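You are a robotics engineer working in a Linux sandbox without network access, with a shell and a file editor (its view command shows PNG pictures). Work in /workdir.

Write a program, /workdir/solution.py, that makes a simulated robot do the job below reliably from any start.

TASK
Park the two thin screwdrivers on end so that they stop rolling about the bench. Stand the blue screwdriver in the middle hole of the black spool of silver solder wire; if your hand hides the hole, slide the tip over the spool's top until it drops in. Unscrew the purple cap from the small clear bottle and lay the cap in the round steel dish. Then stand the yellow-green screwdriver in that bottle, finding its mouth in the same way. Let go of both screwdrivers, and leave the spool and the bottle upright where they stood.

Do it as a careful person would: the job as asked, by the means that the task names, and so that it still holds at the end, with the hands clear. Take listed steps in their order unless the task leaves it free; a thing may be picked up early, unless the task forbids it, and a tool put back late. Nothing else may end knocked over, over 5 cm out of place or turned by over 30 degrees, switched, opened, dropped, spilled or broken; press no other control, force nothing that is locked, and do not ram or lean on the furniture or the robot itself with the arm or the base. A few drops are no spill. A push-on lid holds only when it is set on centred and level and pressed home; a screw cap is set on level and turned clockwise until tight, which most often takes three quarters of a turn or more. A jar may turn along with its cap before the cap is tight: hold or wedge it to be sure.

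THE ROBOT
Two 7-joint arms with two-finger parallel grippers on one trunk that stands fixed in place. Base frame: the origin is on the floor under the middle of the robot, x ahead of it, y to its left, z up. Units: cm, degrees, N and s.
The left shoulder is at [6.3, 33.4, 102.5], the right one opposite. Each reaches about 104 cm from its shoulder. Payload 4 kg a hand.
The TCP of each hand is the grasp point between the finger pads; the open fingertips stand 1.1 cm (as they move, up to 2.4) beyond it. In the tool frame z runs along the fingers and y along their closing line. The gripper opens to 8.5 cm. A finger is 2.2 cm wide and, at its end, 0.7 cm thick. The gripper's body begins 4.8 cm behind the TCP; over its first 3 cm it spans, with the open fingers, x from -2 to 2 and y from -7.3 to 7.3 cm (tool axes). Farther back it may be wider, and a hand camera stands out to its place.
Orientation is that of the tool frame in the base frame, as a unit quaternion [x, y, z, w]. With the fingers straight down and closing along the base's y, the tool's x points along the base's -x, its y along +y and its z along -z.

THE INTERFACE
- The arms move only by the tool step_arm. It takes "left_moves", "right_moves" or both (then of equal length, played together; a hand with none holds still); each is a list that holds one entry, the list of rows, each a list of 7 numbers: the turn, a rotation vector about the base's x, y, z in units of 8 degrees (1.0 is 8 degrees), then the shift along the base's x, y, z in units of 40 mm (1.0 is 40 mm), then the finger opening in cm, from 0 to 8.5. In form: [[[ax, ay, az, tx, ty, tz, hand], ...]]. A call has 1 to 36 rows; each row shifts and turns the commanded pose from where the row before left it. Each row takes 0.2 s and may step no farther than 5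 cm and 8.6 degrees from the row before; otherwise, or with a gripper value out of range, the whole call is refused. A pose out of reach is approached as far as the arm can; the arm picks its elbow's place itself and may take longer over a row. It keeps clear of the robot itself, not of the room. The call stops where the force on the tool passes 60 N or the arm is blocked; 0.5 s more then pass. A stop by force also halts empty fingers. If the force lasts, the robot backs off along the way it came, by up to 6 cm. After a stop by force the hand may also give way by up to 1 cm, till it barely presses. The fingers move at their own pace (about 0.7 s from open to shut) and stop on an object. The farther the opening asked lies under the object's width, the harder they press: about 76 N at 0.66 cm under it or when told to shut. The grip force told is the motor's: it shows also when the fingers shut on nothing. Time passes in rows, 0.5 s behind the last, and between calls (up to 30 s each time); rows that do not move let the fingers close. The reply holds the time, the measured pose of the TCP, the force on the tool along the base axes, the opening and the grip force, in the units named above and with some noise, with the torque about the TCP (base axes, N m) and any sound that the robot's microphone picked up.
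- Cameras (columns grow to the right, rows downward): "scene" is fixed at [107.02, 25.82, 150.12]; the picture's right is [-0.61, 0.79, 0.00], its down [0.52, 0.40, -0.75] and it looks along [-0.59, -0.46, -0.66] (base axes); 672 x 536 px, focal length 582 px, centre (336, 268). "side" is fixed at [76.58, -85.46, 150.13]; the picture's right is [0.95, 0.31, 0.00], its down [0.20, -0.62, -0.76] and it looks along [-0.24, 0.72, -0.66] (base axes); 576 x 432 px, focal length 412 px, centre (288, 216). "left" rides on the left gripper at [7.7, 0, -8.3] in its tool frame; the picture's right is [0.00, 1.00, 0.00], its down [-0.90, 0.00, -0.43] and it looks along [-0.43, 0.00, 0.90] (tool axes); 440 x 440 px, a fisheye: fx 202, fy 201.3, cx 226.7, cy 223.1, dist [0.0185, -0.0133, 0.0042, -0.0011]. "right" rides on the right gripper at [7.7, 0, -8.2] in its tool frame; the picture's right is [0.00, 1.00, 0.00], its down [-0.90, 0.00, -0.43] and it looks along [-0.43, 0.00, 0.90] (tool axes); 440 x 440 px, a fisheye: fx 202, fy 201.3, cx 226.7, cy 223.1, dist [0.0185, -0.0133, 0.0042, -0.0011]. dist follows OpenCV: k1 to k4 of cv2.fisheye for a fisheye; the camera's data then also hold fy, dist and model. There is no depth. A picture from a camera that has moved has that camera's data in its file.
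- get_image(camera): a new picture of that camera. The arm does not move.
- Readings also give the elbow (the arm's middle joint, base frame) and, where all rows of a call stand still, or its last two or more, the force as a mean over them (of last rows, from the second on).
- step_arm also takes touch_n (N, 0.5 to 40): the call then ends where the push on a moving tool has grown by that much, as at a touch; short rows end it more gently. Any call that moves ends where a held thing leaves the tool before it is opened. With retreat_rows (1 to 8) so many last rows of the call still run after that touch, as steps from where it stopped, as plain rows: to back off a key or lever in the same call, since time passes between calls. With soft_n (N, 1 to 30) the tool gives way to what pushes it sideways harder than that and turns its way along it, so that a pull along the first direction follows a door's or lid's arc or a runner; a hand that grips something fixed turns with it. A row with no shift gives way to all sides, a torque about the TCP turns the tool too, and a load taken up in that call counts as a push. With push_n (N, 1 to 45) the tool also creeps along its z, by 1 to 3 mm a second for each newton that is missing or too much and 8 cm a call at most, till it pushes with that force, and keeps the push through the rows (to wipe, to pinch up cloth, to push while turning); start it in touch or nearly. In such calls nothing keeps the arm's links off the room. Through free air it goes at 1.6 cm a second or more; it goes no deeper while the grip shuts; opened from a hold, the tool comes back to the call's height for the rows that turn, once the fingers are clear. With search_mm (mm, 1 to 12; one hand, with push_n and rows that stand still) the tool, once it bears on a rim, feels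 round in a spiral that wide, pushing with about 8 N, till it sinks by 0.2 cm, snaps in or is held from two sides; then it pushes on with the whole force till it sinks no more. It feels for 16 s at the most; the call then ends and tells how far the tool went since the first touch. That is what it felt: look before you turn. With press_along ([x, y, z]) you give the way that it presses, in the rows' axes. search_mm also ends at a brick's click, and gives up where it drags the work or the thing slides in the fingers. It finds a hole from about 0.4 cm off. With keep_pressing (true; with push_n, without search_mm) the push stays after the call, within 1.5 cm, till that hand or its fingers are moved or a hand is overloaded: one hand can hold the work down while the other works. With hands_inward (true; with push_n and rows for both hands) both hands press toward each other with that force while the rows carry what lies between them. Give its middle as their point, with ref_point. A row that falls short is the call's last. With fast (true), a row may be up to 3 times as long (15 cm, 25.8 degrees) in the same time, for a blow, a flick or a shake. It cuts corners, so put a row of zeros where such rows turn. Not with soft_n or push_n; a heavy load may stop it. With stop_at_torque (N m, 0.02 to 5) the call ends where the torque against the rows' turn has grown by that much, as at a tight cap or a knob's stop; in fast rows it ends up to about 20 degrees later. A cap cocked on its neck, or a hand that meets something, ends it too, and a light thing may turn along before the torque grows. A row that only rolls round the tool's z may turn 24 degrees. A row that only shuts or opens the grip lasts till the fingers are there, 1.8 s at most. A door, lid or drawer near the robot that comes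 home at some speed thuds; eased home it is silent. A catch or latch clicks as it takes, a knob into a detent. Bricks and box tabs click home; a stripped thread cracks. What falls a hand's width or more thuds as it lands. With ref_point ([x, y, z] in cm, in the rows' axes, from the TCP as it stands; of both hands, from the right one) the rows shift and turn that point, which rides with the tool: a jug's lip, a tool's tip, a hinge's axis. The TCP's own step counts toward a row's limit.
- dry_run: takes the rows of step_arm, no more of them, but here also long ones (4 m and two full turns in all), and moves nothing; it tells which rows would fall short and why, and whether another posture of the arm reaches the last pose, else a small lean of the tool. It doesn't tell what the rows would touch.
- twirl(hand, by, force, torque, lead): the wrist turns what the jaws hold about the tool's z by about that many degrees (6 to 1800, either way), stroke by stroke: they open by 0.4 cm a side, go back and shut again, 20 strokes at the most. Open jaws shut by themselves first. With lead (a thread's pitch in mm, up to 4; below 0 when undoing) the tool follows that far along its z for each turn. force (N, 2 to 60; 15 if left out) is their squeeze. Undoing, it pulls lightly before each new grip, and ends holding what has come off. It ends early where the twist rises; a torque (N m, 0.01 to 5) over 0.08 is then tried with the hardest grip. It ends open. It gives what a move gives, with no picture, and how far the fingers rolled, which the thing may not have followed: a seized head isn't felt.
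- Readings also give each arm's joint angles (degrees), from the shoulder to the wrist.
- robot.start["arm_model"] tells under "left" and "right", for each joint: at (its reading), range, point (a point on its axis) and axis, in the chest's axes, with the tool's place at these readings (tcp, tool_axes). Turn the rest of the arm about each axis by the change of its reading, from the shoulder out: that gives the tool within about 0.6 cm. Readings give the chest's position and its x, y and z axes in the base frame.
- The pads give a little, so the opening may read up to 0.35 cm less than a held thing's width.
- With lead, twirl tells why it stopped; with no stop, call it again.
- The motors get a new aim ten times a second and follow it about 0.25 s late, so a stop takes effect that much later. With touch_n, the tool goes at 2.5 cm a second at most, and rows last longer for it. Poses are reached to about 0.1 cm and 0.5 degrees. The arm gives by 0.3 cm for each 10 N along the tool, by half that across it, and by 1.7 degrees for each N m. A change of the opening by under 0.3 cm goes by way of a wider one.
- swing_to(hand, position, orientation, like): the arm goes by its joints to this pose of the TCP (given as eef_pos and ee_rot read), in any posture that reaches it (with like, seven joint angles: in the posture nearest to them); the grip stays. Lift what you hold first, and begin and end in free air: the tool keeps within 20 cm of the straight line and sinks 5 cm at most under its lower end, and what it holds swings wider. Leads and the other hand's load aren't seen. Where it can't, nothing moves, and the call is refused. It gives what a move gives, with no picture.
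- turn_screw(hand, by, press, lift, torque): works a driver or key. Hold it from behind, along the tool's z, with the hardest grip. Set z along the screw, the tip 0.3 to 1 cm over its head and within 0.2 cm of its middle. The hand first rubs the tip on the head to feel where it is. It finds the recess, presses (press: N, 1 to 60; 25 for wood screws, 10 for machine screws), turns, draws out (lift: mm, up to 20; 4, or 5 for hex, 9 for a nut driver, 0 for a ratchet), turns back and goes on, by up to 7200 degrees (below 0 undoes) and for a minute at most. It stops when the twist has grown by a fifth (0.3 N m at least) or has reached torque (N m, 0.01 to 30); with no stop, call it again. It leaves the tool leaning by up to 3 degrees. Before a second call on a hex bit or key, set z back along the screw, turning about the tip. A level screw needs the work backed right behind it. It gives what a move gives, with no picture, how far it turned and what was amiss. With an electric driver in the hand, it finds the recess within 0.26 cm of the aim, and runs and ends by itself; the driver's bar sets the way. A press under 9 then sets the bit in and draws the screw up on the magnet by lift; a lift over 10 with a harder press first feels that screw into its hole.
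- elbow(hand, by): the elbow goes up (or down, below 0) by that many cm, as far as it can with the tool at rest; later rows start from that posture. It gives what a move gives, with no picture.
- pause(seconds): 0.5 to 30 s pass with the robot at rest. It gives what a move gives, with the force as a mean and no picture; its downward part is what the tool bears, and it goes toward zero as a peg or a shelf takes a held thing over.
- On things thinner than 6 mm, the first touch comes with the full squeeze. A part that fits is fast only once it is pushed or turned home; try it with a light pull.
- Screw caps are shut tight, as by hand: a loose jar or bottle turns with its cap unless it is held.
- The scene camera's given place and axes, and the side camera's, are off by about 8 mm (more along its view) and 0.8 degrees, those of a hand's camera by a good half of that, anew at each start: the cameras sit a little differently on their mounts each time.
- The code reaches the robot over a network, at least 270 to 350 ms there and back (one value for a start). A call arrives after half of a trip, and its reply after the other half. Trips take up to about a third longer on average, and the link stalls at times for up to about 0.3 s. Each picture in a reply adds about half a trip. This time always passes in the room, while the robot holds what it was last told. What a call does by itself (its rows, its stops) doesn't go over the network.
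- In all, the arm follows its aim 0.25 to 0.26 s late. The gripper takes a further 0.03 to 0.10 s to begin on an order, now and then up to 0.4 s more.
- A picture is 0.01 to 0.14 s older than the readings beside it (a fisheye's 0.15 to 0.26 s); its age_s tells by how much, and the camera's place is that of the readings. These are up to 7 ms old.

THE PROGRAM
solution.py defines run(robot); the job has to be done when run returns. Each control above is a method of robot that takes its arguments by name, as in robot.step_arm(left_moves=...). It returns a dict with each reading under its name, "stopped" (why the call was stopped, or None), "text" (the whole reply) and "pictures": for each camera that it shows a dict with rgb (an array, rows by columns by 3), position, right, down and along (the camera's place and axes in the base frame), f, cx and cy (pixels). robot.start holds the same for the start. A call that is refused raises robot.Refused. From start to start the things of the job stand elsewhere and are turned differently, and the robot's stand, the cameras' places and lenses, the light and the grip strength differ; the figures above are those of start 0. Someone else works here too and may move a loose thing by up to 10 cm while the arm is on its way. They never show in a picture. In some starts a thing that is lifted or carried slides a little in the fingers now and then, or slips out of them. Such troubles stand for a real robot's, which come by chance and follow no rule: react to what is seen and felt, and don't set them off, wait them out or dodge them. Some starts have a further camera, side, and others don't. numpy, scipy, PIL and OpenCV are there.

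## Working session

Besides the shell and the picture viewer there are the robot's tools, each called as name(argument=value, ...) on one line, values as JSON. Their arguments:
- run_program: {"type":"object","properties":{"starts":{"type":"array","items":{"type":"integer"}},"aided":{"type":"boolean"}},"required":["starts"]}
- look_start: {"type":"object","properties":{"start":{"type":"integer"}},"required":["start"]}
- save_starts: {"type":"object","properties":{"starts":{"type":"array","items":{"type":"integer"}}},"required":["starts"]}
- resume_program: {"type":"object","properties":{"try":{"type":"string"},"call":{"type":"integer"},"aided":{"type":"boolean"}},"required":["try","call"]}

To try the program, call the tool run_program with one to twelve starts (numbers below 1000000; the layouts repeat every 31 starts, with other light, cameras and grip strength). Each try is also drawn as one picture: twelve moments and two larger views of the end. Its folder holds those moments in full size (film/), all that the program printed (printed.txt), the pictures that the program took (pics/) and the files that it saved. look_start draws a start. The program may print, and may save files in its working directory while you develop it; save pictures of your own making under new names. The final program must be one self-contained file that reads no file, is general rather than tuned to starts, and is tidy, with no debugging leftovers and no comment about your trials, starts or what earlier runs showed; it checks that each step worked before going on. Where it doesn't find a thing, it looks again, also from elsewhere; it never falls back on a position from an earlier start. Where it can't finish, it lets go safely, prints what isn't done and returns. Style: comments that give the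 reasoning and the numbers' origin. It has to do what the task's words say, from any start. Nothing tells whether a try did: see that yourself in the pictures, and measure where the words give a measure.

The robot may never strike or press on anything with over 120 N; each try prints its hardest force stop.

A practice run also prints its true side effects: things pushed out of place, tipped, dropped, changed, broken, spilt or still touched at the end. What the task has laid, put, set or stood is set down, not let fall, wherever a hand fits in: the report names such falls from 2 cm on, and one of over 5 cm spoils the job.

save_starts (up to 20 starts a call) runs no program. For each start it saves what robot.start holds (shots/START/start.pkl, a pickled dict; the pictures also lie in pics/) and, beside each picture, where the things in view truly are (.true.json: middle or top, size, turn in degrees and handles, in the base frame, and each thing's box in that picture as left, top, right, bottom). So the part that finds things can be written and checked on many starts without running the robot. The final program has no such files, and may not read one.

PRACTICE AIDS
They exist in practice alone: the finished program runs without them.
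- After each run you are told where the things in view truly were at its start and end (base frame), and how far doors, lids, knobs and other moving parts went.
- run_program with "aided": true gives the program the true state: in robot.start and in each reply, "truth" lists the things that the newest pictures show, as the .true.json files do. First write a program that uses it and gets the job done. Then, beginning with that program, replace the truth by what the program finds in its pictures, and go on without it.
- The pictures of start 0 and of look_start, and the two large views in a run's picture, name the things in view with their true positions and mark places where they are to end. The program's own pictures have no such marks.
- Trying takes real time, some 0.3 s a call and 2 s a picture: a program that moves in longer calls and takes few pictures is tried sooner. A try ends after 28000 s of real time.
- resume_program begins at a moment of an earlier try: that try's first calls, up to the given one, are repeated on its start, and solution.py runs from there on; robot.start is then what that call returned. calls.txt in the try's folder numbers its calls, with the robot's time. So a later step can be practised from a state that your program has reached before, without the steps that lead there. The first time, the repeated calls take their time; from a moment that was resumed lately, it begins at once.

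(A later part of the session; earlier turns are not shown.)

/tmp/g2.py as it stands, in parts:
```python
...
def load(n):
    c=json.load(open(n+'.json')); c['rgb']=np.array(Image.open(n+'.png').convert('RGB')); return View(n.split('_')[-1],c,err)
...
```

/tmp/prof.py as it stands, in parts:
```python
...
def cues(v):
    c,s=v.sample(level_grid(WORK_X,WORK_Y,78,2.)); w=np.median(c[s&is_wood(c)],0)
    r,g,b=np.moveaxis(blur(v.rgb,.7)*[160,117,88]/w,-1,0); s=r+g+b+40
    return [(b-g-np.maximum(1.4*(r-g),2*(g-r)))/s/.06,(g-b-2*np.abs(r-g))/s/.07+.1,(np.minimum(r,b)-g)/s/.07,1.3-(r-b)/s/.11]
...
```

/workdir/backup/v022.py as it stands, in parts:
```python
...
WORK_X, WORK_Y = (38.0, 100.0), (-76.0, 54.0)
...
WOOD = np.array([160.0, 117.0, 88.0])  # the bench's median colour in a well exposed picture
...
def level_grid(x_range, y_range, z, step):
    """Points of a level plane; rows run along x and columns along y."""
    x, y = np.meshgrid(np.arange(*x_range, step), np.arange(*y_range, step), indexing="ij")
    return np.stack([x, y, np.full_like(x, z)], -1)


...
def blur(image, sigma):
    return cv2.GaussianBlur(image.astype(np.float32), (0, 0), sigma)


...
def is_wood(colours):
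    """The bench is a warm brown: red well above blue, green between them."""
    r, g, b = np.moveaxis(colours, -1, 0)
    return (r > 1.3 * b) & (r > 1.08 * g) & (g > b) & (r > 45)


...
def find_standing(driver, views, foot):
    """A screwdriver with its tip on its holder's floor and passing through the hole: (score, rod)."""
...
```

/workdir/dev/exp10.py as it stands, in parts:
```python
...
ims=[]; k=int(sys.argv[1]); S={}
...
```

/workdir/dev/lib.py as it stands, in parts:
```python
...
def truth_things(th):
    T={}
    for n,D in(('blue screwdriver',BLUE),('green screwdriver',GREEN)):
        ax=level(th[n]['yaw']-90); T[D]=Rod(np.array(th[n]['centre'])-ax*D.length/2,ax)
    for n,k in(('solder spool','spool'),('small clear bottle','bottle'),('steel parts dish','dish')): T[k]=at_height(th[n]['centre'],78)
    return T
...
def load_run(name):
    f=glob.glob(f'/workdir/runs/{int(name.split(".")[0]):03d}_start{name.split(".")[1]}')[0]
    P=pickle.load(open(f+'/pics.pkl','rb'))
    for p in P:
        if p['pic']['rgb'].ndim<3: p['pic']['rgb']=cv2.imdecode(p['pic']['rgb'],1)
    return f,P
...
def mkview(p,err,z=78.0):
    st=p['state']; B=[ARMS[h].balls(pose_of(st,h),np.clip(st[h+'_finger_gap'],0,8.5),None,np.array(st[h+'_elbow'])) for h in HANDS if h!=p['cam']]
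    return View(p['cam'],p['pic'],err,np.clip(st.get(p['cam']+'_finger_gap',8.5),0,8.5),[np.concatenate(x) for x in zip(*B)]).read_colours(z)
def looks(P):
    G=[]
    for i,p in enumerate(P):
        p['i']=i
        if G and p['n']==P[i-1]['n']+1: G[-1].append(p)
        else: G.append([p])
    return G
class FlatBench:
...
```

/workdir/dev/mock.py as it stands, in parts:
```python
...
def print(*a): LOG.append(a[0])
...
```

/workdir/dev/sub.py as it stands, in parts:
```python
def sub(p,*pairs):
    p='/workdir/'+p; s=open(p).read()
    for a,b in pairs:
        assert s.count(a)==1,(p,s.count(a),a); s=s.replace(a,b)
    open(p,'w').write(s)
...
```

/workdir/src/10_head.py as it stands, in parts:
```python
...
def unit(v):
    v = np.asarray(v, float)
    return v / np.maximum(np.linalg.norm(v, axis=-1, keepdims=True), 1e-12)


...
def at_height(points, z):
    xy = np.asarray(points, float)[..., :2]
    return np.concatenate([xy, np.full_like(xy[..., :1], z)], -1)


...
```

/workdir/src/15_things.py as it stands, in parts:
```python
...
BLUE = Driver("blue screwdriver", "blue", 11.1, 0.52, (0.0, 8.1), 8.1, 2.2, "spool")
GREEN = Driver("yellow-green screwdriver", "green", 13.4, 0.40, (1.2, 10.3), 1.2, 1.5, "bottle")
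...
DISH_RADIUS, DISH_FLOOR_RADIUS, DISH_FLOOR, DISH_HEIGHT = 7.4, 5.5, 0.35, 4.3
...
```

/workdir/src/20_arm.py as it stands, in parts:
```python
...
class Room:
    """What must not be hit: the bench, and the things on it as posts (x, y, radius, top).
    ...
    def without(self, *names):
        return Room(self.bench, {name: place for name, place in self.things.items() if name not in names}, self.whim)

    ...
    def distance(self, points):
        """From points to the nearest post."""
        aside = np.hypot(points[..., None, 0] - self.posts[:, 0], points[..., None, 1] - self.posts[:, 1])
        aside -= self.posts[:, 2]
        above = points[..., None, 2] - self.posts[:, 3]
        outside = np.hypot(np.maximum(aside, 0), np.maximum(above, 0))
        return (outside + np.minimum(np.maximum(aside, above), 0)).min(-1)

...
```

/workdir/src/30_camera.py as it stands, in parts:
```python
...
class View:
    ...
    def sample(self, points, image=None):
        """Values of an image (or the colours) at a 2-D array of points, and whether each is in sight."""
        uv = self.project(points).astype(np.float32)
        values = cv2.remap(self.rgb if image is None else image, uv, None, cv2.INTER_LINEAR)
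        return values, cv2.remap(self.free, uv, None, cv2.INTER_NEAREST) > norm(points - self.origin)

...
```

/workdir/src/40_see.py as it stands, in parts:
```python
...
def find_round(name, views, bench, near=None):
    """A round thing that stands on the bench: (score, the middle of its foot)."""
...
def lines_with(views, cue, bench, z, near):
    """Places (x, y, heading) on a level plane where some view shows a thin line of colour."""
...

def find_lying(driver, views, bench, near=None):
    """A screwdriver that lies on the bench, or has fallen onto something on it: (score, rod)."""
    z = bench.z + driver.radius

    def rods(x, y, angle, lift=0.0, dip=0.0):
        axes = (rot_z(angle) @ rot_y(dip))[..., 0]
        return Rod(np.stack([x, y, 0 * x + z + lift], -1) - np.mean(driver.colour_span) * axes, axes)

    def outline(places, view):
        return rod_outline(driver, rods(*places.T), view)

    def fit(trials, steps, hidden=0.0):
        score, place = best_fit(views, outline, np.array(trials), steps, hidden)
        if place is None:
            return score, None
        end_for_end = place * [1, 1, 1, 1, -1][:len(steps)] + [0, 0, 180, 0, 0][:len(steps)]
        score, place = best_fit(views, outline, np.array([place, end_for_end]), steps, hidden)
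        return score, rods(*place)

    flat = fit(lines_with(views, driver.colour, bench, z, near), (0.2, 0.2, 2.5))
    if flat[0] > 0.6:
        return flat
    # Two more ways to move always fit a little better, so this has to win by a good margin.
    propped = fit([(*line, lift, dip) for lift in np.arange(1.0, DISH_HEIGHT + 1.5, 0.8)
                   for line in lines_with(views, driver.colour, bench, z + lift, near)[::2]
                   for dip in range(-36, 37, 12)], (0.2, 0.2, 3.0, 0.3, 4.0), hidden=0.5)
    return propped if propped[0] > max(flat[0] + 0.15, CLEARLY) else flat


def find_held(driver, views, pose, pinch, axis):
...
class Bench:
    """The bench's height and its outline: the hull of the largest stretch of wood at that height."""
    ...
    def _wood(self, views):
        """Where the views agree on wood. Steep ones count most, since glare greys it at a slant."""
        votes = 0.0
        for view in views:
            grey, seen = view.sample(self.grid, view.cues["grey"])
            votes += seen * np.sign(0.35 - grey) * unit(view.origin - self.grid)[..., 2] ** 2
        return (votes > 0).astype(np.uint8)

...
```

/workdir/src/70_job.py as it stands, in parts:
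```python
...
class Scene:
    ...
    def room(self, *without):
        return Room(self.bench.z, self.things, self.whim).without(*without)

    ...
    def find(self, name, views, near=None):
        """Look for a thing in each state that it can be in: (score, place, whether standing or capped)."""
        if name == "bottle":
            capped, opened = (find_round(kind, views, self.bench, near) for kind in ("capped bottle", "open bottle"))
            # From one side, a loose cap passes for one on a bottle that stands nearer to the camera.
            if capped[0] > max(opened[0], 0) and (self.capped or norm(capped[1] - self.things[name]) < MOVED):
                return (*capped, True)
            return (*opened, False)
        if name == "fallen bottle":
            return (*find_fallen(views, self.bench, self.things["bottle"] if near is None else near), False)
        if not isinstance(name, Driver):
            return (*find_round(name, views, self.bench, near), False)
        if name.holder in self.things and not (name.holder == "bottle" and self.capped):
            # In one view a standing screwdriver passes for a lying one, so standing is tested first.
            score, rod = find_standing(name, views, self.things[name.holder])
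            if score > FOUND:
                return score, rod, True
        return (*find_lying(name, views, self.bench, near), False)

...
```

```bash
cd /workdir && sed -n 351,700p src/70_job.py
```

```text
            body.grip(grasp.hand, 0)
            body.shift(grasp.hand, way + 0.1 * UP, 0.5, touch=4.0)
        finally:
            body.grip(grasp.hand, DRAG_GAP)
            body.shift(grasp.hand, PICK_RISE * UP)
        scene.things[driver] = scene.things[driver]._replace(butt=scene.things[driver].butt + way)
        return True

    def insert(self, driver, hand, held, favour):
        """Carry a held screwdriver to its holder, lower it until it stands, and let go."""
        body, scene = self.body, self.scene
        if driver.holder == "bottle":
            self.upend(driver, hand, held)
        pinch = held.butt + driver.grip_at * held.axis
        stance, misses = None, 0
        for _ in range(8):
            if stance is None:
                before, assumed = scene.things[driver.holder], held
                stance = self.take_stance(driver, hand, held, favour)
            held = self.measure(driver, hand, pinch, held.axis)
            if held is None:
                raise Setback(f"the {driver.name} and the {driver.holder} can't both be made out")
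            foot = scene.things[driver.holder]
            if norm(foot - before) > MOVED or angle_between(held.axis, assumed.axis) > 3.5:
                stance = None
                continue
            poses = standing_poses(driver, held, foot, stance)
            if tip_height(driver, rod_in_room(poses.down, held), foot) > 1.8:
                raise Setback(f"the {driver.name} is held too low to be set down")
            body.follow(hand, body.arms[hand].drawn_in(poses.hover), 0.5, 2.0)
            try:
                if self.lower(driver, hand, poses, feel_about=misses > 0):
                    # It may have turned in the fingers, or the holder may have been moved: look before letting go.
                    rod = rod_in_room(body.pose(hand), self.measure(driver, hand, pinch, held.axis) or held)
                    if passes_hole(driver, rod, scene.things[driver.holder]):
                        self.let_go(driver, hand, held, poses)
                        return
            finally:
                if body.load[hand] is not None:
                    out = meet_height(body.aim[hand].p, poses.hover.p - poses.down.p, poses.hover.p[2])
                    body.shift(hand, out - body.aim[hand].p, 0.7)
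            misses += 1
        raise Setback(f"the {driver.name} does not go into the {driver.holder}")

    def upend(self, driver, hand, held):
        """Turn a screwdriver upright close over the bench, if there is room for that."""
        body, scene = self.body, self.scene
        arm, room, foot, start = body.arms[hand], scene.room(), scene.things[driver.holder], body.aim[hand]
        for stance in plan_standing(arm, room, driver, held, foot, start, None)[:1]:
            hover = standing_poses(driver, held, foot, stance).hover
            for pose in plan_upending(arm, room, scene.bench, driver, held, start, hover)[:20:4]:
                if body.travel(hand, pose, room, scene.bench):
                    return

    def take_stance(self, driver, hand, held, favour):
        """Hold the screwdriver over its hole, with the other hand's camera watching from the side."""
        body, scene = self.body, self.scene
        foot = scene.things[driver.holder]
        stances = plan_standing(body.arms[hand], scene.room(), driver, held, foot, body.aim[hand], favour)
        for stance in stances[:30:2]:
            hover, *onward = standing_poses(driver, held, foot, stance)
            if scene.go(hand, hover, onward):
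                hole = middle_of(driver.holder, foot)
                scene.watch(OTHER[hand], [hole, hole + (HOVER + 5.5) * UP], onward, hover.r[:, 1])
                return stance
        raise Setback(f"the {driver.name} can't be turned upright as it is held")

    def measure(self, driver, hand, pinch, axis):
        """Find the holder anew, and the screwdriver in the hand: its rod in tool axes, or None.

        The fingers hide the tip from their own camera, so that is left to the other cameras.
        """
        own, *others = self.scene.look(hand, OTHER[hand])
        score, held = find_held(driver, others, self.body.pose(hand), pinch, axis)
        # The fingers tell that it is there, so a lower score will do.
        if not self.scene.recognise(driver.holder, [own, *others]) or score < 0.7 * FOUND:
            return None
        self.body.load[hand] = rod_balls(driver, held)
        return held

    def lower(self, driver, hand, poses, feel_about):
        """Lower the tip into the hole as far as it goes. Tells whether that was all the way."""
        body, down = self.body, poses.down
        way = unit(down.p - poses.hover.p)
        beyond = min(0.9, finger_room(driver, down, self.scene.things[driver.holder]))

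        def sink(goal):
            if not body.follow(hand, goal.shifted(-1.0 * way), 0.25, touch=2.0):
                body.follow(hand, goal.shifted(beyond * way), 0.07, touch=2.0)
            return body.aim[hand].p[2] - down.p[2] < SPOOL_HEIGHT / 2  # nearer to the floor than to any top

        if sink(down):
            return True
        on_top = abs(poses.hover.p[2] - body.aim[hand].p[2] - HOVER) < 0.9
        offset = self.slide_in(hand, HOLDER_BORE[driver.holder]) if feel_about and on_top else None
        return offset is not None and sink(down.shifted(offset))

    def slide_in(self, hand, bore):
        """Slide the tip over a holder's top in widening rings; returns where it drops in, from where it began."""
        body = self.body
        start = body.aim[hand].shifted(0.15 * UP)  # eased off, so that the light holder isn't dragged along
        for offset in np.vstack([0.9 * bore * CIRCLE[::4], 1.8 * bore * CIRCLE[::2]]):
            body.follow(hand, start.shifted(offset), 0.3)
            if not body.follow(hand, start.shifted(offset - 0.7 * UP), 0.1, touch=1.5):
                return offset
            body.follow(hand, start.shifted(offset), 0.3)
        return None

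    def let_go(self, driver, hand, held, poses):
        """Release a screwdriver that stands in its holder, and draw back."""
        body, scene = self.body, self.scene
        body.follow(hand, poses.rest.shifted(body.aim[hand].p - poses.down.p + 0.08 * UP), 0.2, 1.5)
        body.grip(hand, 2 * driver.radius + 0.45)
        scene.record(driver, rod_in_room(body.pose(hand), held), True)
        body.grip(hand, 2.2)
        body.grip(hand, LET_GO_GAP)
        body.shift(hand, poses.away.p - poses.rest.p, 0.7)
        scene.recognise(driver, scene.look(*HANDS))

    # ---- the bottle and its cap

    def right_bottle(self):
        """Stand the bottle up again where it stood."""
        body, scene = self.body, self.scene
        foot = scene.things.pop("bottle")
        try:
            plan = plan_righting(body.arms, scene.room("fallen bottle"), scene.things["fallen bottle"], foot)
            if plan is None:
                raise Setback("no hand can stand the bottle up")
            grasp, stand = plan
            hand, pose = grasp.hand, self.reach_for("fallen bottle", grasp, FALLEN_GAP)
            body.creep(hand, joined([pose.shifted(3.8 * UP), pose]))
            body.grip(hand, 2 * BOTTLE_RADIUS + 0.6)
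            self.seize("fallen bottle", hand, 2 * BOTTLE_RADIUS + np.array([-0.5, 0.5]), FALLEN_GAP)
            body.load[hand] = bottle_balls(grasp.rod)
            body.shift(hand, 3.0 * UP, 0.7)
            self.lay_down(hand, [stand, pose], HOLD_GAP)
        finally:
            scene.things["bottle"] = foot

    def uncap(self):
        """Hold the bottle, unscrew its cap and lay that in the dish."""
        body, scene = self.body, self.scene
        plan = self.reach_for_bottle()
        holder, turner = plan.holder, plan.turner
        outside = body.aim[holder]
        scene.busy.add(holder)
        try:
            # The bottle is too light to be felt, so the hand closes in by sight.
            for back in (HOLD_BACK / 2, 0):
                body.creep(holder, bottle_grip(scene.things["bottle"], *plan.hold).backed(back))
                scene.refresh(scene.look(holder), "bottle")
            body.grip(holder, 2 * BOTTLE_RADIUS + 0.6)
            if abs(body.grip(holder, 2 * BOTTLE_RADIUS - 1.3) - 2 * BOTTLE_RADIUS) > 0.5:
                raise Setback("the fingers missed the bottle")
            cap = self.unscrew(plan)
        finally:
            scene.busy.clear()
            body.grip(holder, body.gap(holder) + 0.7)
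            body.grip(holder, HOLD_GAP)
            body.follow(holder, outside, 1.0)
        self.lay_in_dish(turner, cap)

    def reach_for_bottle(self):
        """Bring one hand up to the bottle, by a plan that the other hand can follow as well."""
        body, scene = self.body, self.scene
        foot = scene.things["bottle"]
        tried = set()
        for plan in plan_uncapping(body.arms, scene.room("bottle"), foot, scene.things["dish"]):
            if len(tried) < 8 and (plan.holder, plan.hold) not in tried:
                tried.add((plan.holder, plan.hold))
                hold = bottle_grip(foot, *plan.hold)
                body.grip(plan.holder, HOLD_GAP)
                if scene.approach(plan.holder, hold.backed(HOLD_BACK), [hold], "bottle"):
                    return plan
        raise Setback("the two hands can't get at the bottle together")

    def unscrew(self, plan):
        """Turn the cap anticlockwise, stroke by stroke, until it lifts off; returns its middle in tool axes."""
        body, scene, hand = self.body, self.scene, plan.turner
        turns = np.arange(0.0, plan.stroke + 1, 5)

        def grips(middle):
            return cap_grip(middle, plan.first + turns, plan.lean, plan.spin)

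        def cap_middle():
            return scene.things["bottle"] + (CAP_TOP - CAP_HEIGHT / 2) * UP

        body.grip(hand, CAP_GAP)
        stroke = grips(cap_middle())
        above = body.arms[hand].drawn_in(stroke.pick(0).shifted(CAP_RISE * UP))
        if not scene.approach(hand, above, [stroke.pick(k) for k in range(0, len(turns), 2)], "bottle"):
            raise Setback("there is no way to the cap")
        middle = cap_middle()
        body.follow(hand, grips(middle).pick(0).shifted(2.4 * UP), 1.0)
        body.creep(hand, grips(middle).pick(0))
        try:
            for _ in range(int(900 / plan.stroke)):  # such caps take less than two turns
                body.grip(hand, 2 * CAP_RADIUS - 1.1)
                if abs(body.gap(hand) - 2 * CAP_RADIUS) > 0.5:
                    raise Setback("the fingers missed the cap")
                start = body.aim[hand]
                body.follow(hand, grips(middle).shifted(np.outer(THREAD_LEAD * turns / 360, UP)), 1.0, 6.0)
                if self.lifts_off(hand):
                    cap = (middle - start.p) @ start.r
                    body.grip(hand, 0)
                    body.load[hand] = np.array([[*cap, CAP_RADIUS + 0.1]])
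                    scene.capped = False
                    return cap
                middle = middle + THREAD_LEAD * plan.stroke / 360 * UP
                body.grip(hand, CAP_LET_GO)
                body.follow(hand, grips(middle).pick(slice(None, None, -1)))
            raise Setback("the cap does not come off")
        finally:
            if body.load[hand] is None:
                body.grip(hand, CAP_GAP)
            body.shift(hand, 3.0 * UP, 0.5)

    def lifts_off(self, hand):
        """Pull lightly on the cap. While the thread holds, 0.6 cm takes 4 N or more, as both arms give."""
        body = self.body
        start = body.aim[hand]
        for rise in (0.3, 0.6, 0.9, 1.2):
            body.follow(hand, start.shifted(rise * UP), 0.15)
            if body.force(hand)[2] < -3.0:
                body.follow(hand, start, 0.3)
                return False
        return True

    def fetch_cap(self):
        """Pick up a cap that lies outside the dish, and lay it in."""
        body, scene = self.body, self.scene
        grasp = plan_cap_pick(body.arms, scene.room("cap"), scene.things["cap"], scene.things["dish"])
        if grasp is None:
            raise Setback("no hand can get at the cap")
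        hand, pose = grasp.hand, self.reach_for("cap", grasp, CAP_GAP)
        cap = (scene.things["cap"] + CAP_HEIGHT / 2 * UP - pose.p) @ pose.r
        body.creep(hand, joined([body.arms[hand].drawn_in(pose.shifted(3.8 * UP)), pose]))
        self.seize("cap", hand, (CAP_HEIGHT - 0.5, 2 * CAP_RADIUS + 0.6), CAP_GAP)  # it may lie on its side
        body.load[hand] = np.array([[*cap, CAP_RADIUS + 0.1]])
        body.shift(hand, 3.0 * UP, 0.7)
        self.lay_in_dish(hand, cap)

    def lay_in_dish(self, hand, cap):
        """Set a held cap down on the dish's floor; `cap` is its middle in tool axes."""
        body, scene = self.body, self.scene
        other = OTHER[hand]
        body.travel(other, body.park_pose(other), scene.room())
        for _ in range(4):
            dish = scene.things["dish"]
            spots = [spot for _, spot in plan_dish(body.arms[hand], scene.room(), body.aim[hand], cap, dish)[:40:4]]
            spot = next((spot for spot in spots if scene.go(hand, spot.shifted(OVER_DISH * UP), [spot])), None)
            if not scene.recognise("dish", scene.look(*HANDS)):
                scene.watch(other, [middle_of("dish", dish)])
            elif spot is not None and norm(scene.things["dish"] - dish) < 1.0:
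                if self.set_cap_down(hand, cap, spot.shifted(scene.things["dish"] - dish)):
                    return
        raise Setback("there is no way into the dish")

    def set_cap_down(self, hand, cap, spot):
        """Lower the cap till it touches, and let go if that is on the dish's floor. Tells whether it was."""
        body, scene = self.body, self.scene
        try:
            self.touch_down(hand, spot.shifted(DISH_FLOOR * UP))
            scene.recognise("dish", scene.look(*HANDS))
            off = body.aim[hand].point(cap) - scene.things["dish"]
            if norm(off[:2]) > DISH_FLOOR_RADIUS - CAP_RADIUS or off[2] > CAP_HEIGHT / 2 + DISH_FLOOR + 1.5:
                return False
            scene.things["cap"] = at_height(body.aim[hand].point(cap), scene.bench.z)
            body.grip(hand, CAP_LET_GO)
            return True
        finally:
            body.follow(hand, body.arms[hand].drawn_in(spot.shifted(OVER_DISH * UP)), 1.0)

    # ---- the whole

    def cap_in_dish(self):
        things = self.scene.things
        return "cap" in things and "dish" in things and norm(things["cap"] - things["dish"]) < DISH_FLOOR_RADIUS

    def open_steps(self):
        """What is still to do as things were last seen, in the task's order: (in words, how)."""
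        scene = self.scene
        steps = [("fallen bottle" not in scene.things, "stand the fallen bottle up again", self.right_bottle),
                 (BLUE in scene.standing, "stand the blue screwdriver in the spool", lambda: self.stand(BLUE)),
                 (not scene.capped, "unscrew the cap", self.uncap),
                 (self.cap_in_dish(), "lay the cap in the dish", self.fetch_cap),
                 (GREEN in scene.standing, "stand the yellow-green screwdriver in the bottle", lambda: self.stand(GREEN))]
        return [(words, action) for done, words, action in steps if not done]

    def empty_hands(self):
        for hand in HANDS:
            if self.body.load[hand] is not None:
                self.lay_down(hand, [], self.body.gap(hand) + 1.5)

    def work(self):
        """Survey the bench and do the first open step, until none is left. The survey is each step's check."""
        scene = self.scene
        tries, setbacks = Counter(), Counter()
        while max(tries.values(), default=0) < 16 and max(setbacks.values(), default=0) < 10:
            tries[len(self.open_steps())] += 1
            try:
                if scene.bench is None:
                    scene.get_ready()
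                self.empty_hands()
                scene.survey()
                if not self.open_steps():
                    return
                words, action = self.open_steps()[0]
                print(f"Next: {words}.")
                action()
                scene.whim = 0.0
            except MISHAPS as setback:
                print(f"Setback: {setback}.")
                # The more often the same thing has gone wrong, the more the next plan may differ.
                scene.whim = 1.5 * min(setbacks[str(setback)], 3)
                setbacks[str(setback)] += 1

    def finish(self):
        """Leave the hands empty and clear, and tell what is not done."""
        try:
            if self.scene.bench is not None:
                self.empty_hands()
                self.scene.park()
        except MISHAPS as setback:
            print(f"The hands may not be clear: {setback}.")
        undone = "; ".join(words for words, _ in self.open_steps())
        print(f"Not done: {undone}." if undone else "Done: both screwdrivers stand and the cap lies in the dish.")


def run(robot):
    job = Job(robot)
    job.work()
    job.finish()
```

```bash
cd /workdir && cat dev/exp10.py; echo ------; cat dev/exp10r.py; echo ------; cat dev/exp8.py; echo -----; cat dev/exp8r.py; echo ----; cat dev/lib.py; echo ----; cat dev/sub.py; cat dev/mock2.sh; ls runs | sed 's/_start.*//' | uniq -c | tr '\n' ' '
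```

```text
# first survey of all logged runs: chart and finds, anywhere, without the side camera
exec(open('/workdir/dev/lib.py').read()); import sys
ims=[]; k=int(sys.argv[1]); S={}
for f in sorted(glob.glob('/workdir/runs/01[2689]_*')+glob.glob('/workdir/runs/02[0134-9]_*'))[k::2]:
    if not os.path.exists(f+'/pics.pkl'): continue
    name=f[14:17]+'.'+f.split('start')[1]; f,P=load_run(name); err=pickle.load(open(f+'/err.pkl','rb'))
    W=[mkview(p,err) for p in P if p['tag']=='get_ready' and p['cam']!='side']; B=Bench(W,78)
    Z=[v.sample(B.grid) for v in W]; mean=sum(c*s[...,None] for c,s in Z)/(sum(s for c,s in Z)[...,None]+1e-6); mean[abs(B.inset)<.6]=[255,255,0]; ims.append(mean)
    g=next(g for g in looks(P) if g[0]['tag']=='survey'); V=[mkview(p,err) for p in g if p['cam']!='side']; T=truth_things(g[-1]['truth'])
    for n in('spool','dish','capped bottle',BLUE,GREEN):
        if isinstance(n,Driver): s,p=find_lying(n,V,B); e=99 if p is None else norm(p.butt-T[n].butt)
        else: s,p=find_round(n,V,B); e=99 if p is None else norm(p-T[n.split()[-1]])
        c=middle_of(n if isinstance(n,Driver) else n.split()[-1],T[n if isinstance(n,Driver) else n.split()[-1]]); B2=FlatBench(); B2.holds=lambda q:B.holds(q)&(norm(q[...,:2]-c[:2])>14)
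        s2,p2=(find_lying if isinstance(n,Driver) else find_round)(n,V,B2)
        if s2>.4: print(name,label(n),'FALSE %.2f'%s2,p2)
        S.setdefault(label(n),[]).append((s,e,s2))
        if e>.7 or s<.5: print(name,label(n),'%.2f %.1f'%(s,e))
for n,a in S.items(): a=np.array(a); print(n,len(a),a[:,0].min().round(2),a[:,1].max().round(2),np.percentile(a[:,2],[50,100]))
pickle.dump(ims,open(f'/tmp/ims{k}.pkl','wb'))
------
import pickle,cv2,numpy as np
I=pickle.load(open('/tmp/ims0.pkl','rb'))+pickle.load(open('/tmp/ims1.pkl','rb'))
while len(I)%6: I.append(I[0]*0)
cv2.imwrite('/tmp/c.png',cv2.resize(np.vstack([np.hstack(I[i:i+6]) for i in range(0,len(I),6)])[...,::-1].astype(np.uint8),None,fx=.7,fy=.7,interpolation=cv2.INTER_AREA))
------
# all logged looks, without the side camera: scores and errors of near finds
exec(open('/workdir/dev/lib.py').read())
import sys
R={}
def add(k,s,e,name,i): R.setdefault(k,[]).append((s,e,name,i))
for name in sys.argv[1:]:
    f,P=load_run(name); err=pickle.load(open(f+'/err.pkl','rb'))
    for g in looks(P):
        T=g[-1]['truth']; tag=g[0]['tag']
        if tag in('start','get_ready') or len(T)<6 or len(g)<4: continue
        if any(norm(np.array(T[k]['centre'])-g[0]['truth'].get(k,T[k])['centre'])>.3 for k in T): continue
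        V=[mkview(p,err) for p in g if p['cam']!='side']; W=truth_things(T); lid=np.array(T['lid']['centre'])
        capped=norm(lid-W['bottle']-10.5*UP)<1
        for k,t in(('spool',W['spool']),('dish',W['dish']),('capped bottle' if capped else 'open bottle',W['bottle']))+((('cap',at_height(lid,78)),) if lid[2]<80 and tag=='survey' else ()):
            s,p=find_round(k,V,FlatBench(),t); add((k,tag),s,9 if p is None else norm(p-t),name,g[0]['i'])
        for D,n in((BLUE,'blue screwdriver'),(GREEN,'green screwdriver')):
            c=np.array(T[n]['centre'])
            if c[2]<78.8 and tag in('survey','pick','reach_for'):
                s,p=find_lying(D,V,FlatBench(),c); add((D.colour,tag),s,9 if p is None else norm(p.butt-W[D].butt),name,g[0]['i'])
                if not(D is GREEN and capped): add((D.colour+' notstanding',tag),-find_standing(D,V,W[D.holder])[0],0,name,g[0]['i'])
            elif c[2]>82 and tag=='survey': add((D.colour+' standing',tag),find_standing(D,V,W[D.holder])[0],0,name,g[0]['i'])
pickle.dump(R,open('/tmp/exp8_%s.pkl'%sys.argv[1],'wb'))
-----
import glob,pickle,numpy as np
np.set_printoptions(precision=2,suppress=True)
R={}
for f in glob.glob('/tmp/exp8_*.pkl'):
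    for k,v in pickle.load(open(f,'rb')).items(): R.setdefault(k,[]).extend(v)
for k in sorted(R):
    a=np.array([r[:2] for r in R[k]]); print(*k,len(a),'score',np.percentile(a[:,0],[0,5,25,50]),'err',np.percentile(a[:,1],[50,90,100]),*R[k][a[:,0].argmin()][2:],*R[k][a[:,1].argmax()][2:])
----
import glob,json,pickle,time
for _f in sorted(glob.glob('/workdir/src/*.py')): exec(compile(open(_f).read(),_f,'exec'))
np.set_printoptions(precision=2,suppress=True,linewidth=170)
def truth_things(th):
    T={}
    for n,D in(('blue screwdriver',BLUE),('green screwdriver',GREEN)):
        ax=level(th[n]['yaw']-90); T[D]=Rod(np.array(th[n]['centre'])-ax*D.length/2,ax)
    for n,k in(('solder spool','spool'),('small clear bottle','bottle'),('steel parts dish','dish')): T[k]=at_height(th[n]['centre'],78)
    return T
def load_start(s):
    d=pickle.load(open(f'/workdir/shots/{s}/start.pkl','rb')); th={}
    for c in d['pictures']:
        for t in json.load(open(f'/workdir/shots/{s}/pics/000_{c}.true.json'))['things']: th[t['name']]=t
    return d,truth_things(th)
import os
def load_run(name):
    f=glob.glob(f'/workdir/runs/{int(name.split(".")[0]):03d}_start{name.split(".")[1]}')[0]
    P=pickle.load(open(f+'/pics.pkl','rb'))
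    for p in P:
        if p['pic']['rgb'].ndim<3: p['pic']['rgb']=cv2.imdecode(p['pic']['rgb'],1)
    return f,P
_M=pickle.load(open('/workdir/shots/0/start.pkl','rb')); ARMS={h:Arm(_M['arm_model'][h],np.array(_M['chest position'])) for h in HANDS}
def pose_of(st,h): return Pose(np.array(st[h+'_eef_pos'],float),Rotation.from_quat(st[h+'_ee_rot']).as_matrix())
def mkview(p,err,z=78.0):
    st=p['state']; B=[ARMS[h].balls(pose_of(st,h),np.clip(st[h+'_finger_gap'],0,8.5),None,np.array(st[h+'_elbow'])) for h in HANDS if h!=p['cam']]
    return View(p['cam'],p['pic'],err,np.clip(st.get(p['cam']+'_finger_gap',8.5),0,8.5),[np.concatenate(x) for x in zip(*B)]).read_colours(z)
def looks(P):
    G=[]
    for i,p in enumerate(P):
        p['i']=i
        if G and p['n']==P[i-1]['n']+1: G[-1].append(p)
        else: G.append([p])
    return G
class FlatBench:
    z=78.0
    def holds(s,p): return np.ones(p.shape[:-1],bool)
----
def sub(p,*pairs):
    p='/workdir/'+p; s=open(p).read()
    for a,b in pairs:
        assert s.count(a)==1,(p,s.count(a),a); s=s.replace(a,b)
    open(p,'w').write(s)
def cut(p,a,b,new):
    p='/workdir/'+p; s=open(p).read(); i=s.index(a); j=s.index(b,i+1) if b else len(s)
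    open(p,'w').write(s[:i]+new+s[j:])
cd /workdir; export OMP_NUM_THREADS=1 OPENBLAS_NUM_THREADS=1; m=$(( ($1+$2)/2 ))
python3 dev/mock.py $1 $m > /tmp/a.txt 2>&1 &  python3 dev/mock.py $m $2 > /tmp/b.txt 2>&1; wait; cat /tmp/a.txt /tmp/b.txt | grep -v "ok .* $"
      1 002       1 003       1 004       1 005       6 006       3 007       1 008       1 009       1 010       1 011       6 012       2 013       3 014       3 015      12 016       6 017      12 018       4 019       6 020       6 021       4 022      12 023 
```

```bash
cd /workdir && python3 - <<'P'
exec(open('/workdir/dev/sub.py').read())
sub('src/40_see.py',
('''def find_lying(driver, views, bench, near=None):
    """A screwdriver that lies on the bench, or has fallen onto something on it: (score, rod)."""''',
'''def find_lying(driver, views, bench, props, near=None):
    """A screwdriver that lies on the bench, or has fallen onto a thing of the room `props`: (score, rod)."""'''),
('''    # Two more ways to move always fit a little better, so this has to win by a good margin.
    propped = fit([(*line, lift, dip) for lift in np.arange(1.0, DISH_HEIGHT + 1.5, 0.8)
                   for line in lines_with(views, driver.colour, bench, z + lift, near)[::2]
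                   for dip in range(-36, 37, 12)], (0.2, 0.2, 3.0, 0.3, 4.0), hidden=0.5)
''','''    propped = fit([(*line, lift, dip) for lift in np.arange(1.0, DISH_HEIGHT + 1.5, 0.8)
                   for line in lines_with(views, driver.colour, bench, z + lift, near)[::2]
                   if props.distance(at_height(line, z)) < 0.6 * driver.length
                   for dip in range(-36, 37, 12)], (0.2, 0.2, 3.0, 0.3, 4.0), hidden=0.5)
    # Two more ways to move always fit a little better, so this has to win by a good margin.
'''))
sub('src/70_job.py',('find_lying(name, views, self.bench, near)','find_lying(name, views, self.bench, self.room(name), near)'))
sub('dev/exp10.py',('s,p=find_lying(n,V,B)','s,p=find_lying(n,V,B,Room(78,T).without(n))'),
("s2,p2=(find_lying if isinstance(n,Driver) else find_round)(n,V,B2)","s2,p2=find_lying(n,V,B2,Room(78,T).without(n)) if isinstance(n,Driver) else find_round(n,V,B2)"),
("ims.append(mean)","mean=np.ascontiguousarray(mean.astype(np.uint8)); cv2.putText(mean,name,(2,14),0,.5,(255,255,255)); ims.append(mean)"))
sub('dev/exp8.py',('find_lying(D,V,FlatBench(),c)','find_lying(D,V,FlatBench(),Room(78,W).without(BLUE,GREEN),c)'))
P
grep -n "find_lying" dev/*.py | cut -c1-120
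export OMP_NUM_THREADS=1 OPENBLAS_NUM_THREADS=1; (python3 dev/exp10.py 0 > /tmp/a.txt 2>&1 & python3 dev/exp10.py 1 > /tmp/b.txt 2>&1; wait); cat /tmp/a.txt /tmp/b.txt; python3 dev/exp10r.py
```

```text
dev/exp10.py:11:        if isinstance(n,Driver): s,p=find_lying(n,V,B,Room(78,T).without(n)); e=99 if p is None else nor
dev/exp10.py:14:        s2,p2=find_lying(n,V,B2,Room(78,T).without(n)) if isinstance(n,Driver) else find_round(n,V,B2)
dev/exp8.py:19:                s,p=find_lying(D,V,FlatBench(),Room(78,W).without(BLUE,GREEN),c); add((D.colour,tag),s,9 
dev/seetest.py:11:            s,r=find_lying(D,vs,bench); o+=f' {D.colour} {s:.2f} '+('-' if r is None else f'e{(r.butt-
dev/seetest2.py:7:        s,r=find_lying(D_,[V[4],V[8]],bench); T=truth_things(P[11]['truth']); o.append(f'park {s:.2f} 
dev/seetest2.py:15:            s,r=find_lying(D,[V[i]],bench,T[D].butt); o.append(f'prepick {s:.2f} e{(r.butt-T[D].butt)
dev/seetest2.py:25:            rnd('spool' if D is BLUE else 'open bottle',D.holder,[i,i+1,i+2]); o.append('ly %.2f'%fin
018.62 blue screwdriver FALSE 0.41 Rod(butt=array([ 84.72, -62.33,  78.52]), axis=array([-1.  ,  0.01,  0.  ]))
spool 29 0.71 0.13 [0.11 0.18]
dish 29 0.5 0.42 [0.16 0.23]
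capped bottle 29 0.62 0.16 [0.15 0.37]
blue screwdriver 29 0.61 0.35 [0.07 0.41]
yellow-green screwdriver 29 0.64 0.47 [0.   0.33]
spool 29 0.7 0.15 [0.08 0.15]
dish 29 0.53 0.44 [0.12 0.23]
capped bottle 29 0.63 0.17 [0.12 0.3 ]
blue screwdriver 29 0.66 0.33 [0.08 0.12]
yellow-green screwdriver 29 0.52 0.39 [0.  0.3]
```

View /tmp/c.png

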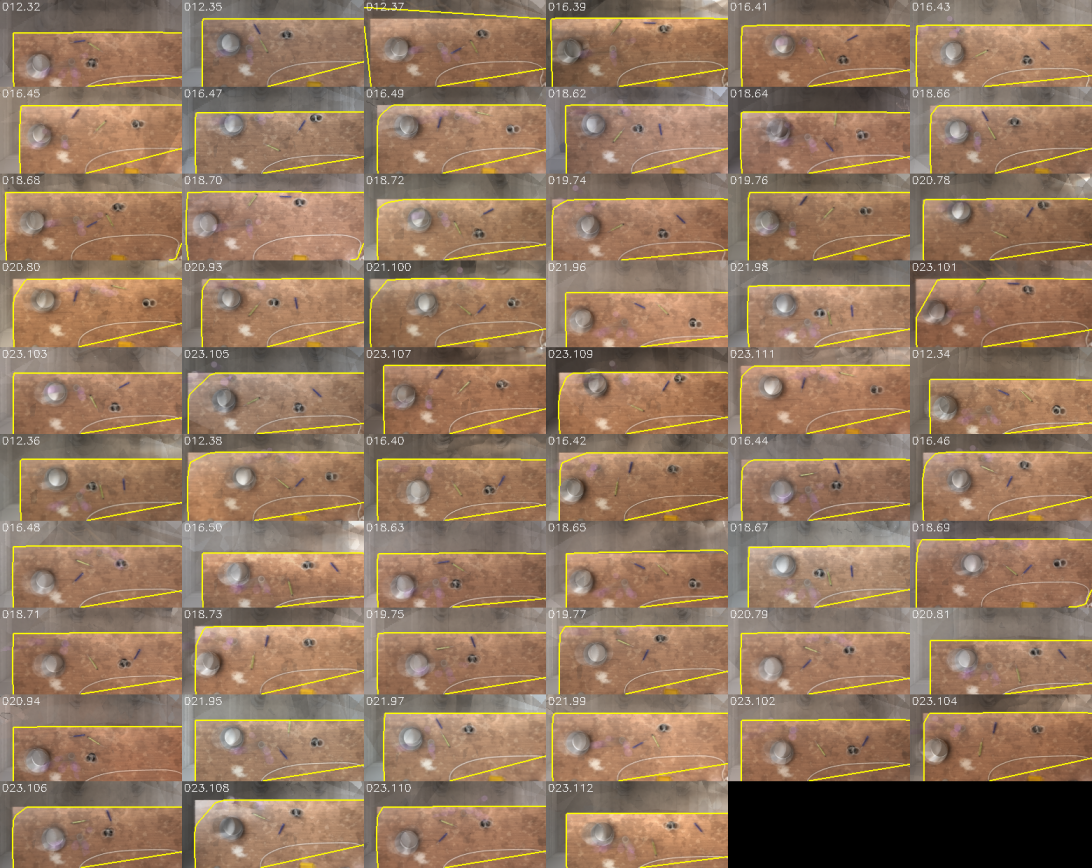

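```bash
cd /workdir && cat > /tmp/v.py <<'P'
exec(open('/workdir/dev/lib.py').read())
rows=[]
for name in ('12.37','23.108','23.101'):
    f,P=load_run(name); err=pickle.load(open(f+'/err.pkl','rb'))
    W=[mkview(p,err) for p in P if p['tag']=='get_ready' and p['cam']!='side']; B=Bench(W,78)
    votes=0;tot=0
    for view in W:
        grey, seen = view.sample(B.grid, view.cues["grey"]); w=seen*unit(view.origin - B.grid)[..., 2] ** 2
        votes += w* np.sign(0.35 - grey); tot+=w
    Z=[v.sample(B.grid) for v in W]; mean=sum(c*s[...,None] for c,s in Z)/(sum(s for c,s in Z)[...,None]+1e-6)
    g=lambda a:np.repeat(np.clip(a,0,255)[...,None],3,-1)
    rows.append(np.hstack([mean,g(128+60*votes),g(255*(votes>0)),g(255*(votes>.3)),g(60*tot)]))
    print(name,votes[:14:2,:14:2].round(1),tot[:14:2,:14:2].round(1),sep='\n') if name=='12.37' else 0
cv2.imwrite('/tmp/c.png',np.vstack(rows)[...,::-1].astype(np.uint8))
P
python3 /tmp/v.py
```

```text
12.37
[[-0.3 -1.  -1.  -1.1 -1.  -1.1 -1.1]
 [-0.3 -1.  -1.  -1.1 -1.1 -1.1 -1.1]
 [-1.  -1.  -1.1 -1.1 -1.1 -1.1 -1.1]
 [-1.  -1.1 -1.1 -1.1 -1.1 -1.1 -1.1]
 [ 0.3 -1.1 -1.1 -1.1 -1.1 -1.1 -1.2]
 [ 0.2  0.2 -1.1  0.2  0.2  0.2  0.2]
 [ 0.2  0.2  0.2  0.2  0.2  0.2  0.1]]
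[[0.3 1.  1.  1.1 1.  1.1 1.1]
 [0.3 1.  1.  1.1 1.1 1.1 1.1]
 [1.  1.  1.1 1.1 1.1 1.1 1.1]
 [1.  1.1 1.1 1.1 1.1 1.1 1.1]
 [1.1 1.1 1.1 1.1 1.1 1.1 1.2]
 [1.1 1.1 1.1 1.1 1.1 1.1 1.2]
 [1.1 1.1 1.1 1.1 1.1 1.1 1.2]]
```

View /tmp/c.png

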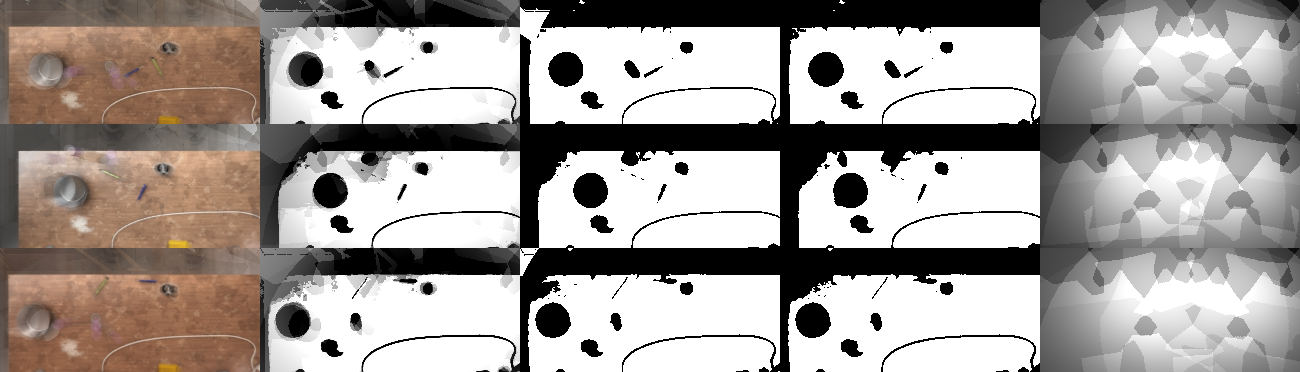

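```bash
cd /workdir && python3 - <<'P'
exec(open('/workdir/dev/sub.py').read())
sub('src/40_see.py',('''        return (votes > 0).astype(np.uint8)''','''        return (votes > 0.3).astype(np.uint8)  # the margin is one slanted view, which may take the floor for wood'''))
P
rm -f /tmp/exp8_*.pkl; export OMP_NUM_THREADS=1 OPENBLAS_NUM_THREADS=1; (timeout 560 python3 dev/exp8.py 23.{101..106} > /tmp/a.txt 2>&1 & timeout 560 python3 dev/exp8.py 23.107 23.{109..112} > /tmp/b.txt 2>&1; wait); cat /tmp/a.txt /tmp/b.txt; python3 dev/exp8r.py
```

```text
(no output)
```

```bash
cd /workdir && sed -i 's/or len(g)<4: continue/or len([p for p in g if p["cam"]!="side"])<3: continue/' dev/exp8.py && sed -i "s/or len(g)<4/or len([p for p in g if p['cam']!='side'])<3/" dev/exp8.py; grep -n "continue" dev/exp8.py | head -2; rm -f /tmp/exp8_*.pkl; export OMP_NUM_THREADS=1 OPENBLAS_NUM_THREADS=1; time (timeout 560 python3 dev/exp8.py 23.{101..106} 18.{62..66} > /tmp/a.txt 2>&1 & timeout 560 python3 dev/exp8.py 23.107 23.{109..112} 18.{67..73} > /tmp/b.txt 2>&1; wait); cat /tmp/a.txt /tmp/b.txt; python3 dev/exp8r.py
```

```text
10:        if tag in('start','get_ready') or len(T)<6 or len([p for p in g if p["cam"]!="side"])<3: continue
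11:        if any(norm(np.array(T[k]['centre'])-g[0]['truth'].get(k,T[k])['centre'])>.3 for k in T): continue
blue pick 64 score [0.62 0.64 0.74 0.77] err [0.21 0.28 0.36] 18.68 34 23.109 19
blue survey 32 score [0.54 0.67 0.72 0.75] err [0.22 0.32 0.35] 18.68 26 18.62 14
blue notstanding pick 64 score [-0.22 -0.18 -0.13 -0.11] err [0. 0. 0.] 18.65 30 23.107 16
blue notstanding survey 32 score [-0.13 -0.12 -0.09 -0.08] err [0. 0. 0.] 18.65 14 23.107 13
blue standing survey 92 score [0.44 0.47 0.54 0.61] err [0. 0. 0.] 23.102 83 23.107 31
cap survey 68 score [0.49 0.53 0.65 0.77] err [0.19 0.42 0.5 ] 23.109 53 23.104 101
capped bottle close_look 3 score [0.8  0.8  0.81 0.82] err [0.06 0.11 0.12] 23.102 46 23.102 46
capped bottle let_go 23 score [0.   0.04 0.71 0.79] err [0.13 0.46 9.  ] 23.110 28 23.110 28
capped bottle measure 48 score [0.   0.22 0.72 0.79] err [ 0.12  0.38 16.76] 23.103 22 23.110 22
capped bottle pick 64 score [0.61 0.69 0.78 0.81] err [0.09 0.16 0.4 ] 23.109 16 18.64 22
capped bottle reach_for_bottle 48 score [0.47 0.61 0.75 0.79] err [0.11 0.19 0.28] 23.109 37 23.110 37
capped bottle survey 56 score [0.61 0.71 0.79 0.81] err [0.07 0.15 0.17] 23.109 31 18.69 14
capped bottle unscrew 23 score [0.49 0.58 0.68 0.7 ] err [0.12 0.22 0.26] 23.109 44 23.107 44
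dish close_look 33 score [0.5  0.54 0.61 0.63] err [0.19 0.31 0.55] 18.73 124 18.73 124
dish lay_in_dish 23 score [0.54 0.61 0.64 0.68] err [0.14 0.21 0.25] 23.109 47 18.72 76
dish let_go 46 score [0.12 0.3  0.41 0.54] err [ 0.27  0.67 12.48] 23.103 28 23.103 28
dish measure 110 score [0.08 0.34 0.48 0.58] err [ 0.27  0.63 10.61] 23.103 22 23.103 22
dish pick 154 score [0.13 0.43 0.54 0.65] err [0.26 0.52 4.35] 18.73 80 23.103 68
dish reach_for_bottle 48 score [0.42 0.48 0.54 0.6 ] err [0.19 0.36 0.55] 23.109 37 18.73 46
dish set_cap_down 23 score [0.6  0.64 0.68 0.73] err [0.13 0.2  0.24] 23.109 50 23.107 50
dish survey 124 score [0.5  0.52 0.61 0.68] err [0.2  0.41 0.48] 23.105 31 18.64 84
dish unscrew 23 score [0.34 0.38 0.52 0.56] err [0.26 0.37 0.4 ] 23.109 44 18.65 68
green pick 154 score [0.58 0.65 0.72 0.74] err [ 0.31  0.45 13.74] 18.64 38 18.69 168
green survey 101 score [0.52 0.64 0.74 0.76] err [ 0.3   0.45 13.72] 23.109 74 18.69 164
green notstanding pick 90 score [-0.23 -0.16 -0.11 -0.07] err [0. 0. 0.] 18.66 72 23.107 56
green notstanding survey 45 score [-0.15 -0.14 -0.1  -0.09] err [0. 0. 0.] 23.103 62 23.107 53
green standing survey 23 score [0.32 0.39 0.44 0.52] err [0. 0. 0.] 18.65 104 23.107 71
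open bottle close_look 30 score [0.58 0.64 0.68 0.69] err [0.11 0.15 0.17] 18.70 123 23.102 110
open bottle lay_in_dish 23 score [0.48 0.54 0.66 0.73] err [0.11 0.2  0.22] 23.112 56 23.112 56
open bottle let_go 23 score [0.47 0.47 0.64 0.74] err [0.09 0.13 0.3 ] 18.72 120 18.72 120
open bottle measure 62 score [0.41 0.46 0.65 0.75] err [0.08 0.13 0.21] 23.104 95 23.105 65
open bottle pick 90 score [0.   0.28 0.56 0.73] err [ 0.1   0.34 13.46] 23.102 80 18.67 84
open bottle set_cap_down 23 score [0.28 0.33 0.54 0.66] err [0.11 0.25 0.41] 23.103 50 23.103 50
open bottle survey 68 score [0.48 0.55 0.62 0.68] err [0.09 0.14 0.22] 23.112 92 23.105 53
spool close_look 33 score [0.67 0.68 0.72 0.74] err [0.07 0.11 0.14] 18.68 108 18.67 92
spool lay_in_dish 23 score [0.01 0.62 0.74 0.77] err [ 0.09  0.12 18.26] 18.68 72 18.68 72
spool let_go 46 score [0.06 0.5  0.64 0.71] err [ 0.09  0.19 14.17] 23.101 77 23.103 77
spool measure 110 score [0.05 0.46 0.68 0.74] err [ 0.11  0.17 13.95] 23.101 74 23.103 71
spool pick 154 score [0.1  0.64 0.75 0.78] err [ 0.09  0.14 12.06] 18.69 100 18.69 104
spool reach_for_bottle 48 score [0.07 0.63 0.69 0.74] err [ 0.07  0.15 14.91] 23.106 37 23.103 34
spool set_cap_down 23 score [0.06 0.62 0.75 0.76] err [ 0.09  0.12 16.26] 18.68 76 18.68 76
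spool survey 124 score [0.65 0.68 0.73 0.76] err [0.09 0.11 0.14] 23.101 62 23.105 13
spool unscrew 23 score [0.07 0.19 0.7  0.78] err [ 0.1   0.19 14.64] 18.66 56 18.66 56
real	2m26.854s
user	4m21.717s
sys	0m0.404s
```

```bash
cd /workdir && grep -n '"green":' backup/v022.py backup/v018.py; cat > dev/exp11.py <<'P'
# green standing scores for variants of the green cue
exec(open('/workdir/dev/lib.py').read())
def chans(v):
    colours, seen = v.sample(level_grid(WORK_X, WORK_Y, 78, 2.0)); wood = colours[seen & is_wood(colours)]
    gains = WOOD / np.median(wood, 0) if len(wood) > 30 else 1.0
    r, g, b = np.moveaxis(blur(v.rgb * gains, 0.7), -1, 0); return r,g,b,r+g+b+40
VAR={'old':lambda r,g,b,t:((g-(r+b)/2)/t+.017)/.06}
for o in (.11,.125,.14): VAR[o]=lambda r,g,b,t,o=o:np.minimum((g-(r+b)/2)/t+.017,(g-r)/t+o)/.06
for f in sorted(glob.glob('/workdir/runs/01[689]_*')+glob.glob('/workdir/runs/023_*')):
    name=f[14:17]+'.'+f.split('start')[1]; f,P=load_run(name); err=pickle.load(open(f+'/err.pkl','rb'))
    G=[g for g in looks(P) if g[0]['tag']=='survey' and 'green screwdriver' in g[-1]['truth'] and g[-1]['truth']['green screwdriver']['centre'][2]>82]
    for g in G[-1:]:
        V=[mkview(p,err) for p in g if p['cam']!='side']; W=truth_things(g[-1]['truth']); C=[chans(v) for v in V]; o=[]
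        for k,fn in VAR.items():
            for v,c in zip(V,C): v.cues['green']=np.clip(fn(*c),0,1).astype(np.float32)
            o.append(find_standing(GREEN,V,W['bottle'])[0])
        print(name,g[0]['i'],np.array(o))
P
python3 dev/exp11.py
```

```text
backup/v022.py:491:                "green": ((g - (r + b) / 2) / total + 0.017) / 0.06,
backup/v018.py:460:                "green": ((g - (r + b) / 2) / total + 0.017) / 0.06,
016.39 96 [0.57 0.57 0.57 0.57]
016.40 112 [0.46 0.46 0.46 0.46]
016.41 116 [0.6  0.54 0.59 0.6 ]
016.42 108 [0.52 0.39 0.49 0.52]
016.43 164 [0.48 0.48 0.48 0.48]
016.44 96 [0.54 0.54 0.54 0.54]
016.45 140 [0.48 0.48 0.48 0.48]
016.46 112 [0.39 0.31 0.37 0.39]
016.47 156 [0.48 0.48 0.48 0.48]
016.48 96 [0.53 0.53 0.53 0.53]
016.49 108 [0.54 0.53 0.54 0.54]
016.50 128 [0.54 0.54 0.54 0.54]
018.62 104 [0.53 0.45 0.52 0.53]
018.63 92 [0.52 0.52 0.52 0.52]
018.64 112 [0.59 0.57 0.59 0.59]
018.65 104 [0.46 0.32 0.38 0.43]
018.66 92 [0.49 0.42 0.46 0.48]
018.67 136 [0.53 0.53 0.53 0.53]
018.68 104 [0.68 0.67 0.68 0.68]
018.69 228 [0.65 0.64 0.65 0.65]
018.70 119 [0.61 0.61 0.61 0.61]
018.71 108 [0.45 0.45 0.45 0.45]
018.72 124 [0.59 0.48 0.56 0.58]
018.73 120 [0.5  0.39 0.48 0.49]
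019.74 101 [0.63 0.55 0.62 0.63]
019.75 119 [0.61 0.61 0.61 0.61]
019.76 155 [0.49 0.48 0.49 0.49]
019.77 110 [0.57 0.57 0.57 0.57]
023.101 80 [0.61 0.61 0.61 0.61]
023.102 128 [0.52 0.47 0.52 0.52]
023.103 80 [0.64 0.62 0.64 0.64]
023.104 101 [0.56 0.54 0.56 0.56]
023.105 71 [0.6  0.54 0.59 0.6 ]
023.106 71 [0.53 0.53 0.53 0.53]
023.107 71 [0.45 0.42 0.44 0.45]
023.109 95 [0.53 0.43 0.5  0.53]
023.110 71 [0.59 0.59 0.59 0.59]
023.111 80 [0.52 0.42 0.48 0.51]
023.112 92 [0.47 0.47 0.47 0.47]
```

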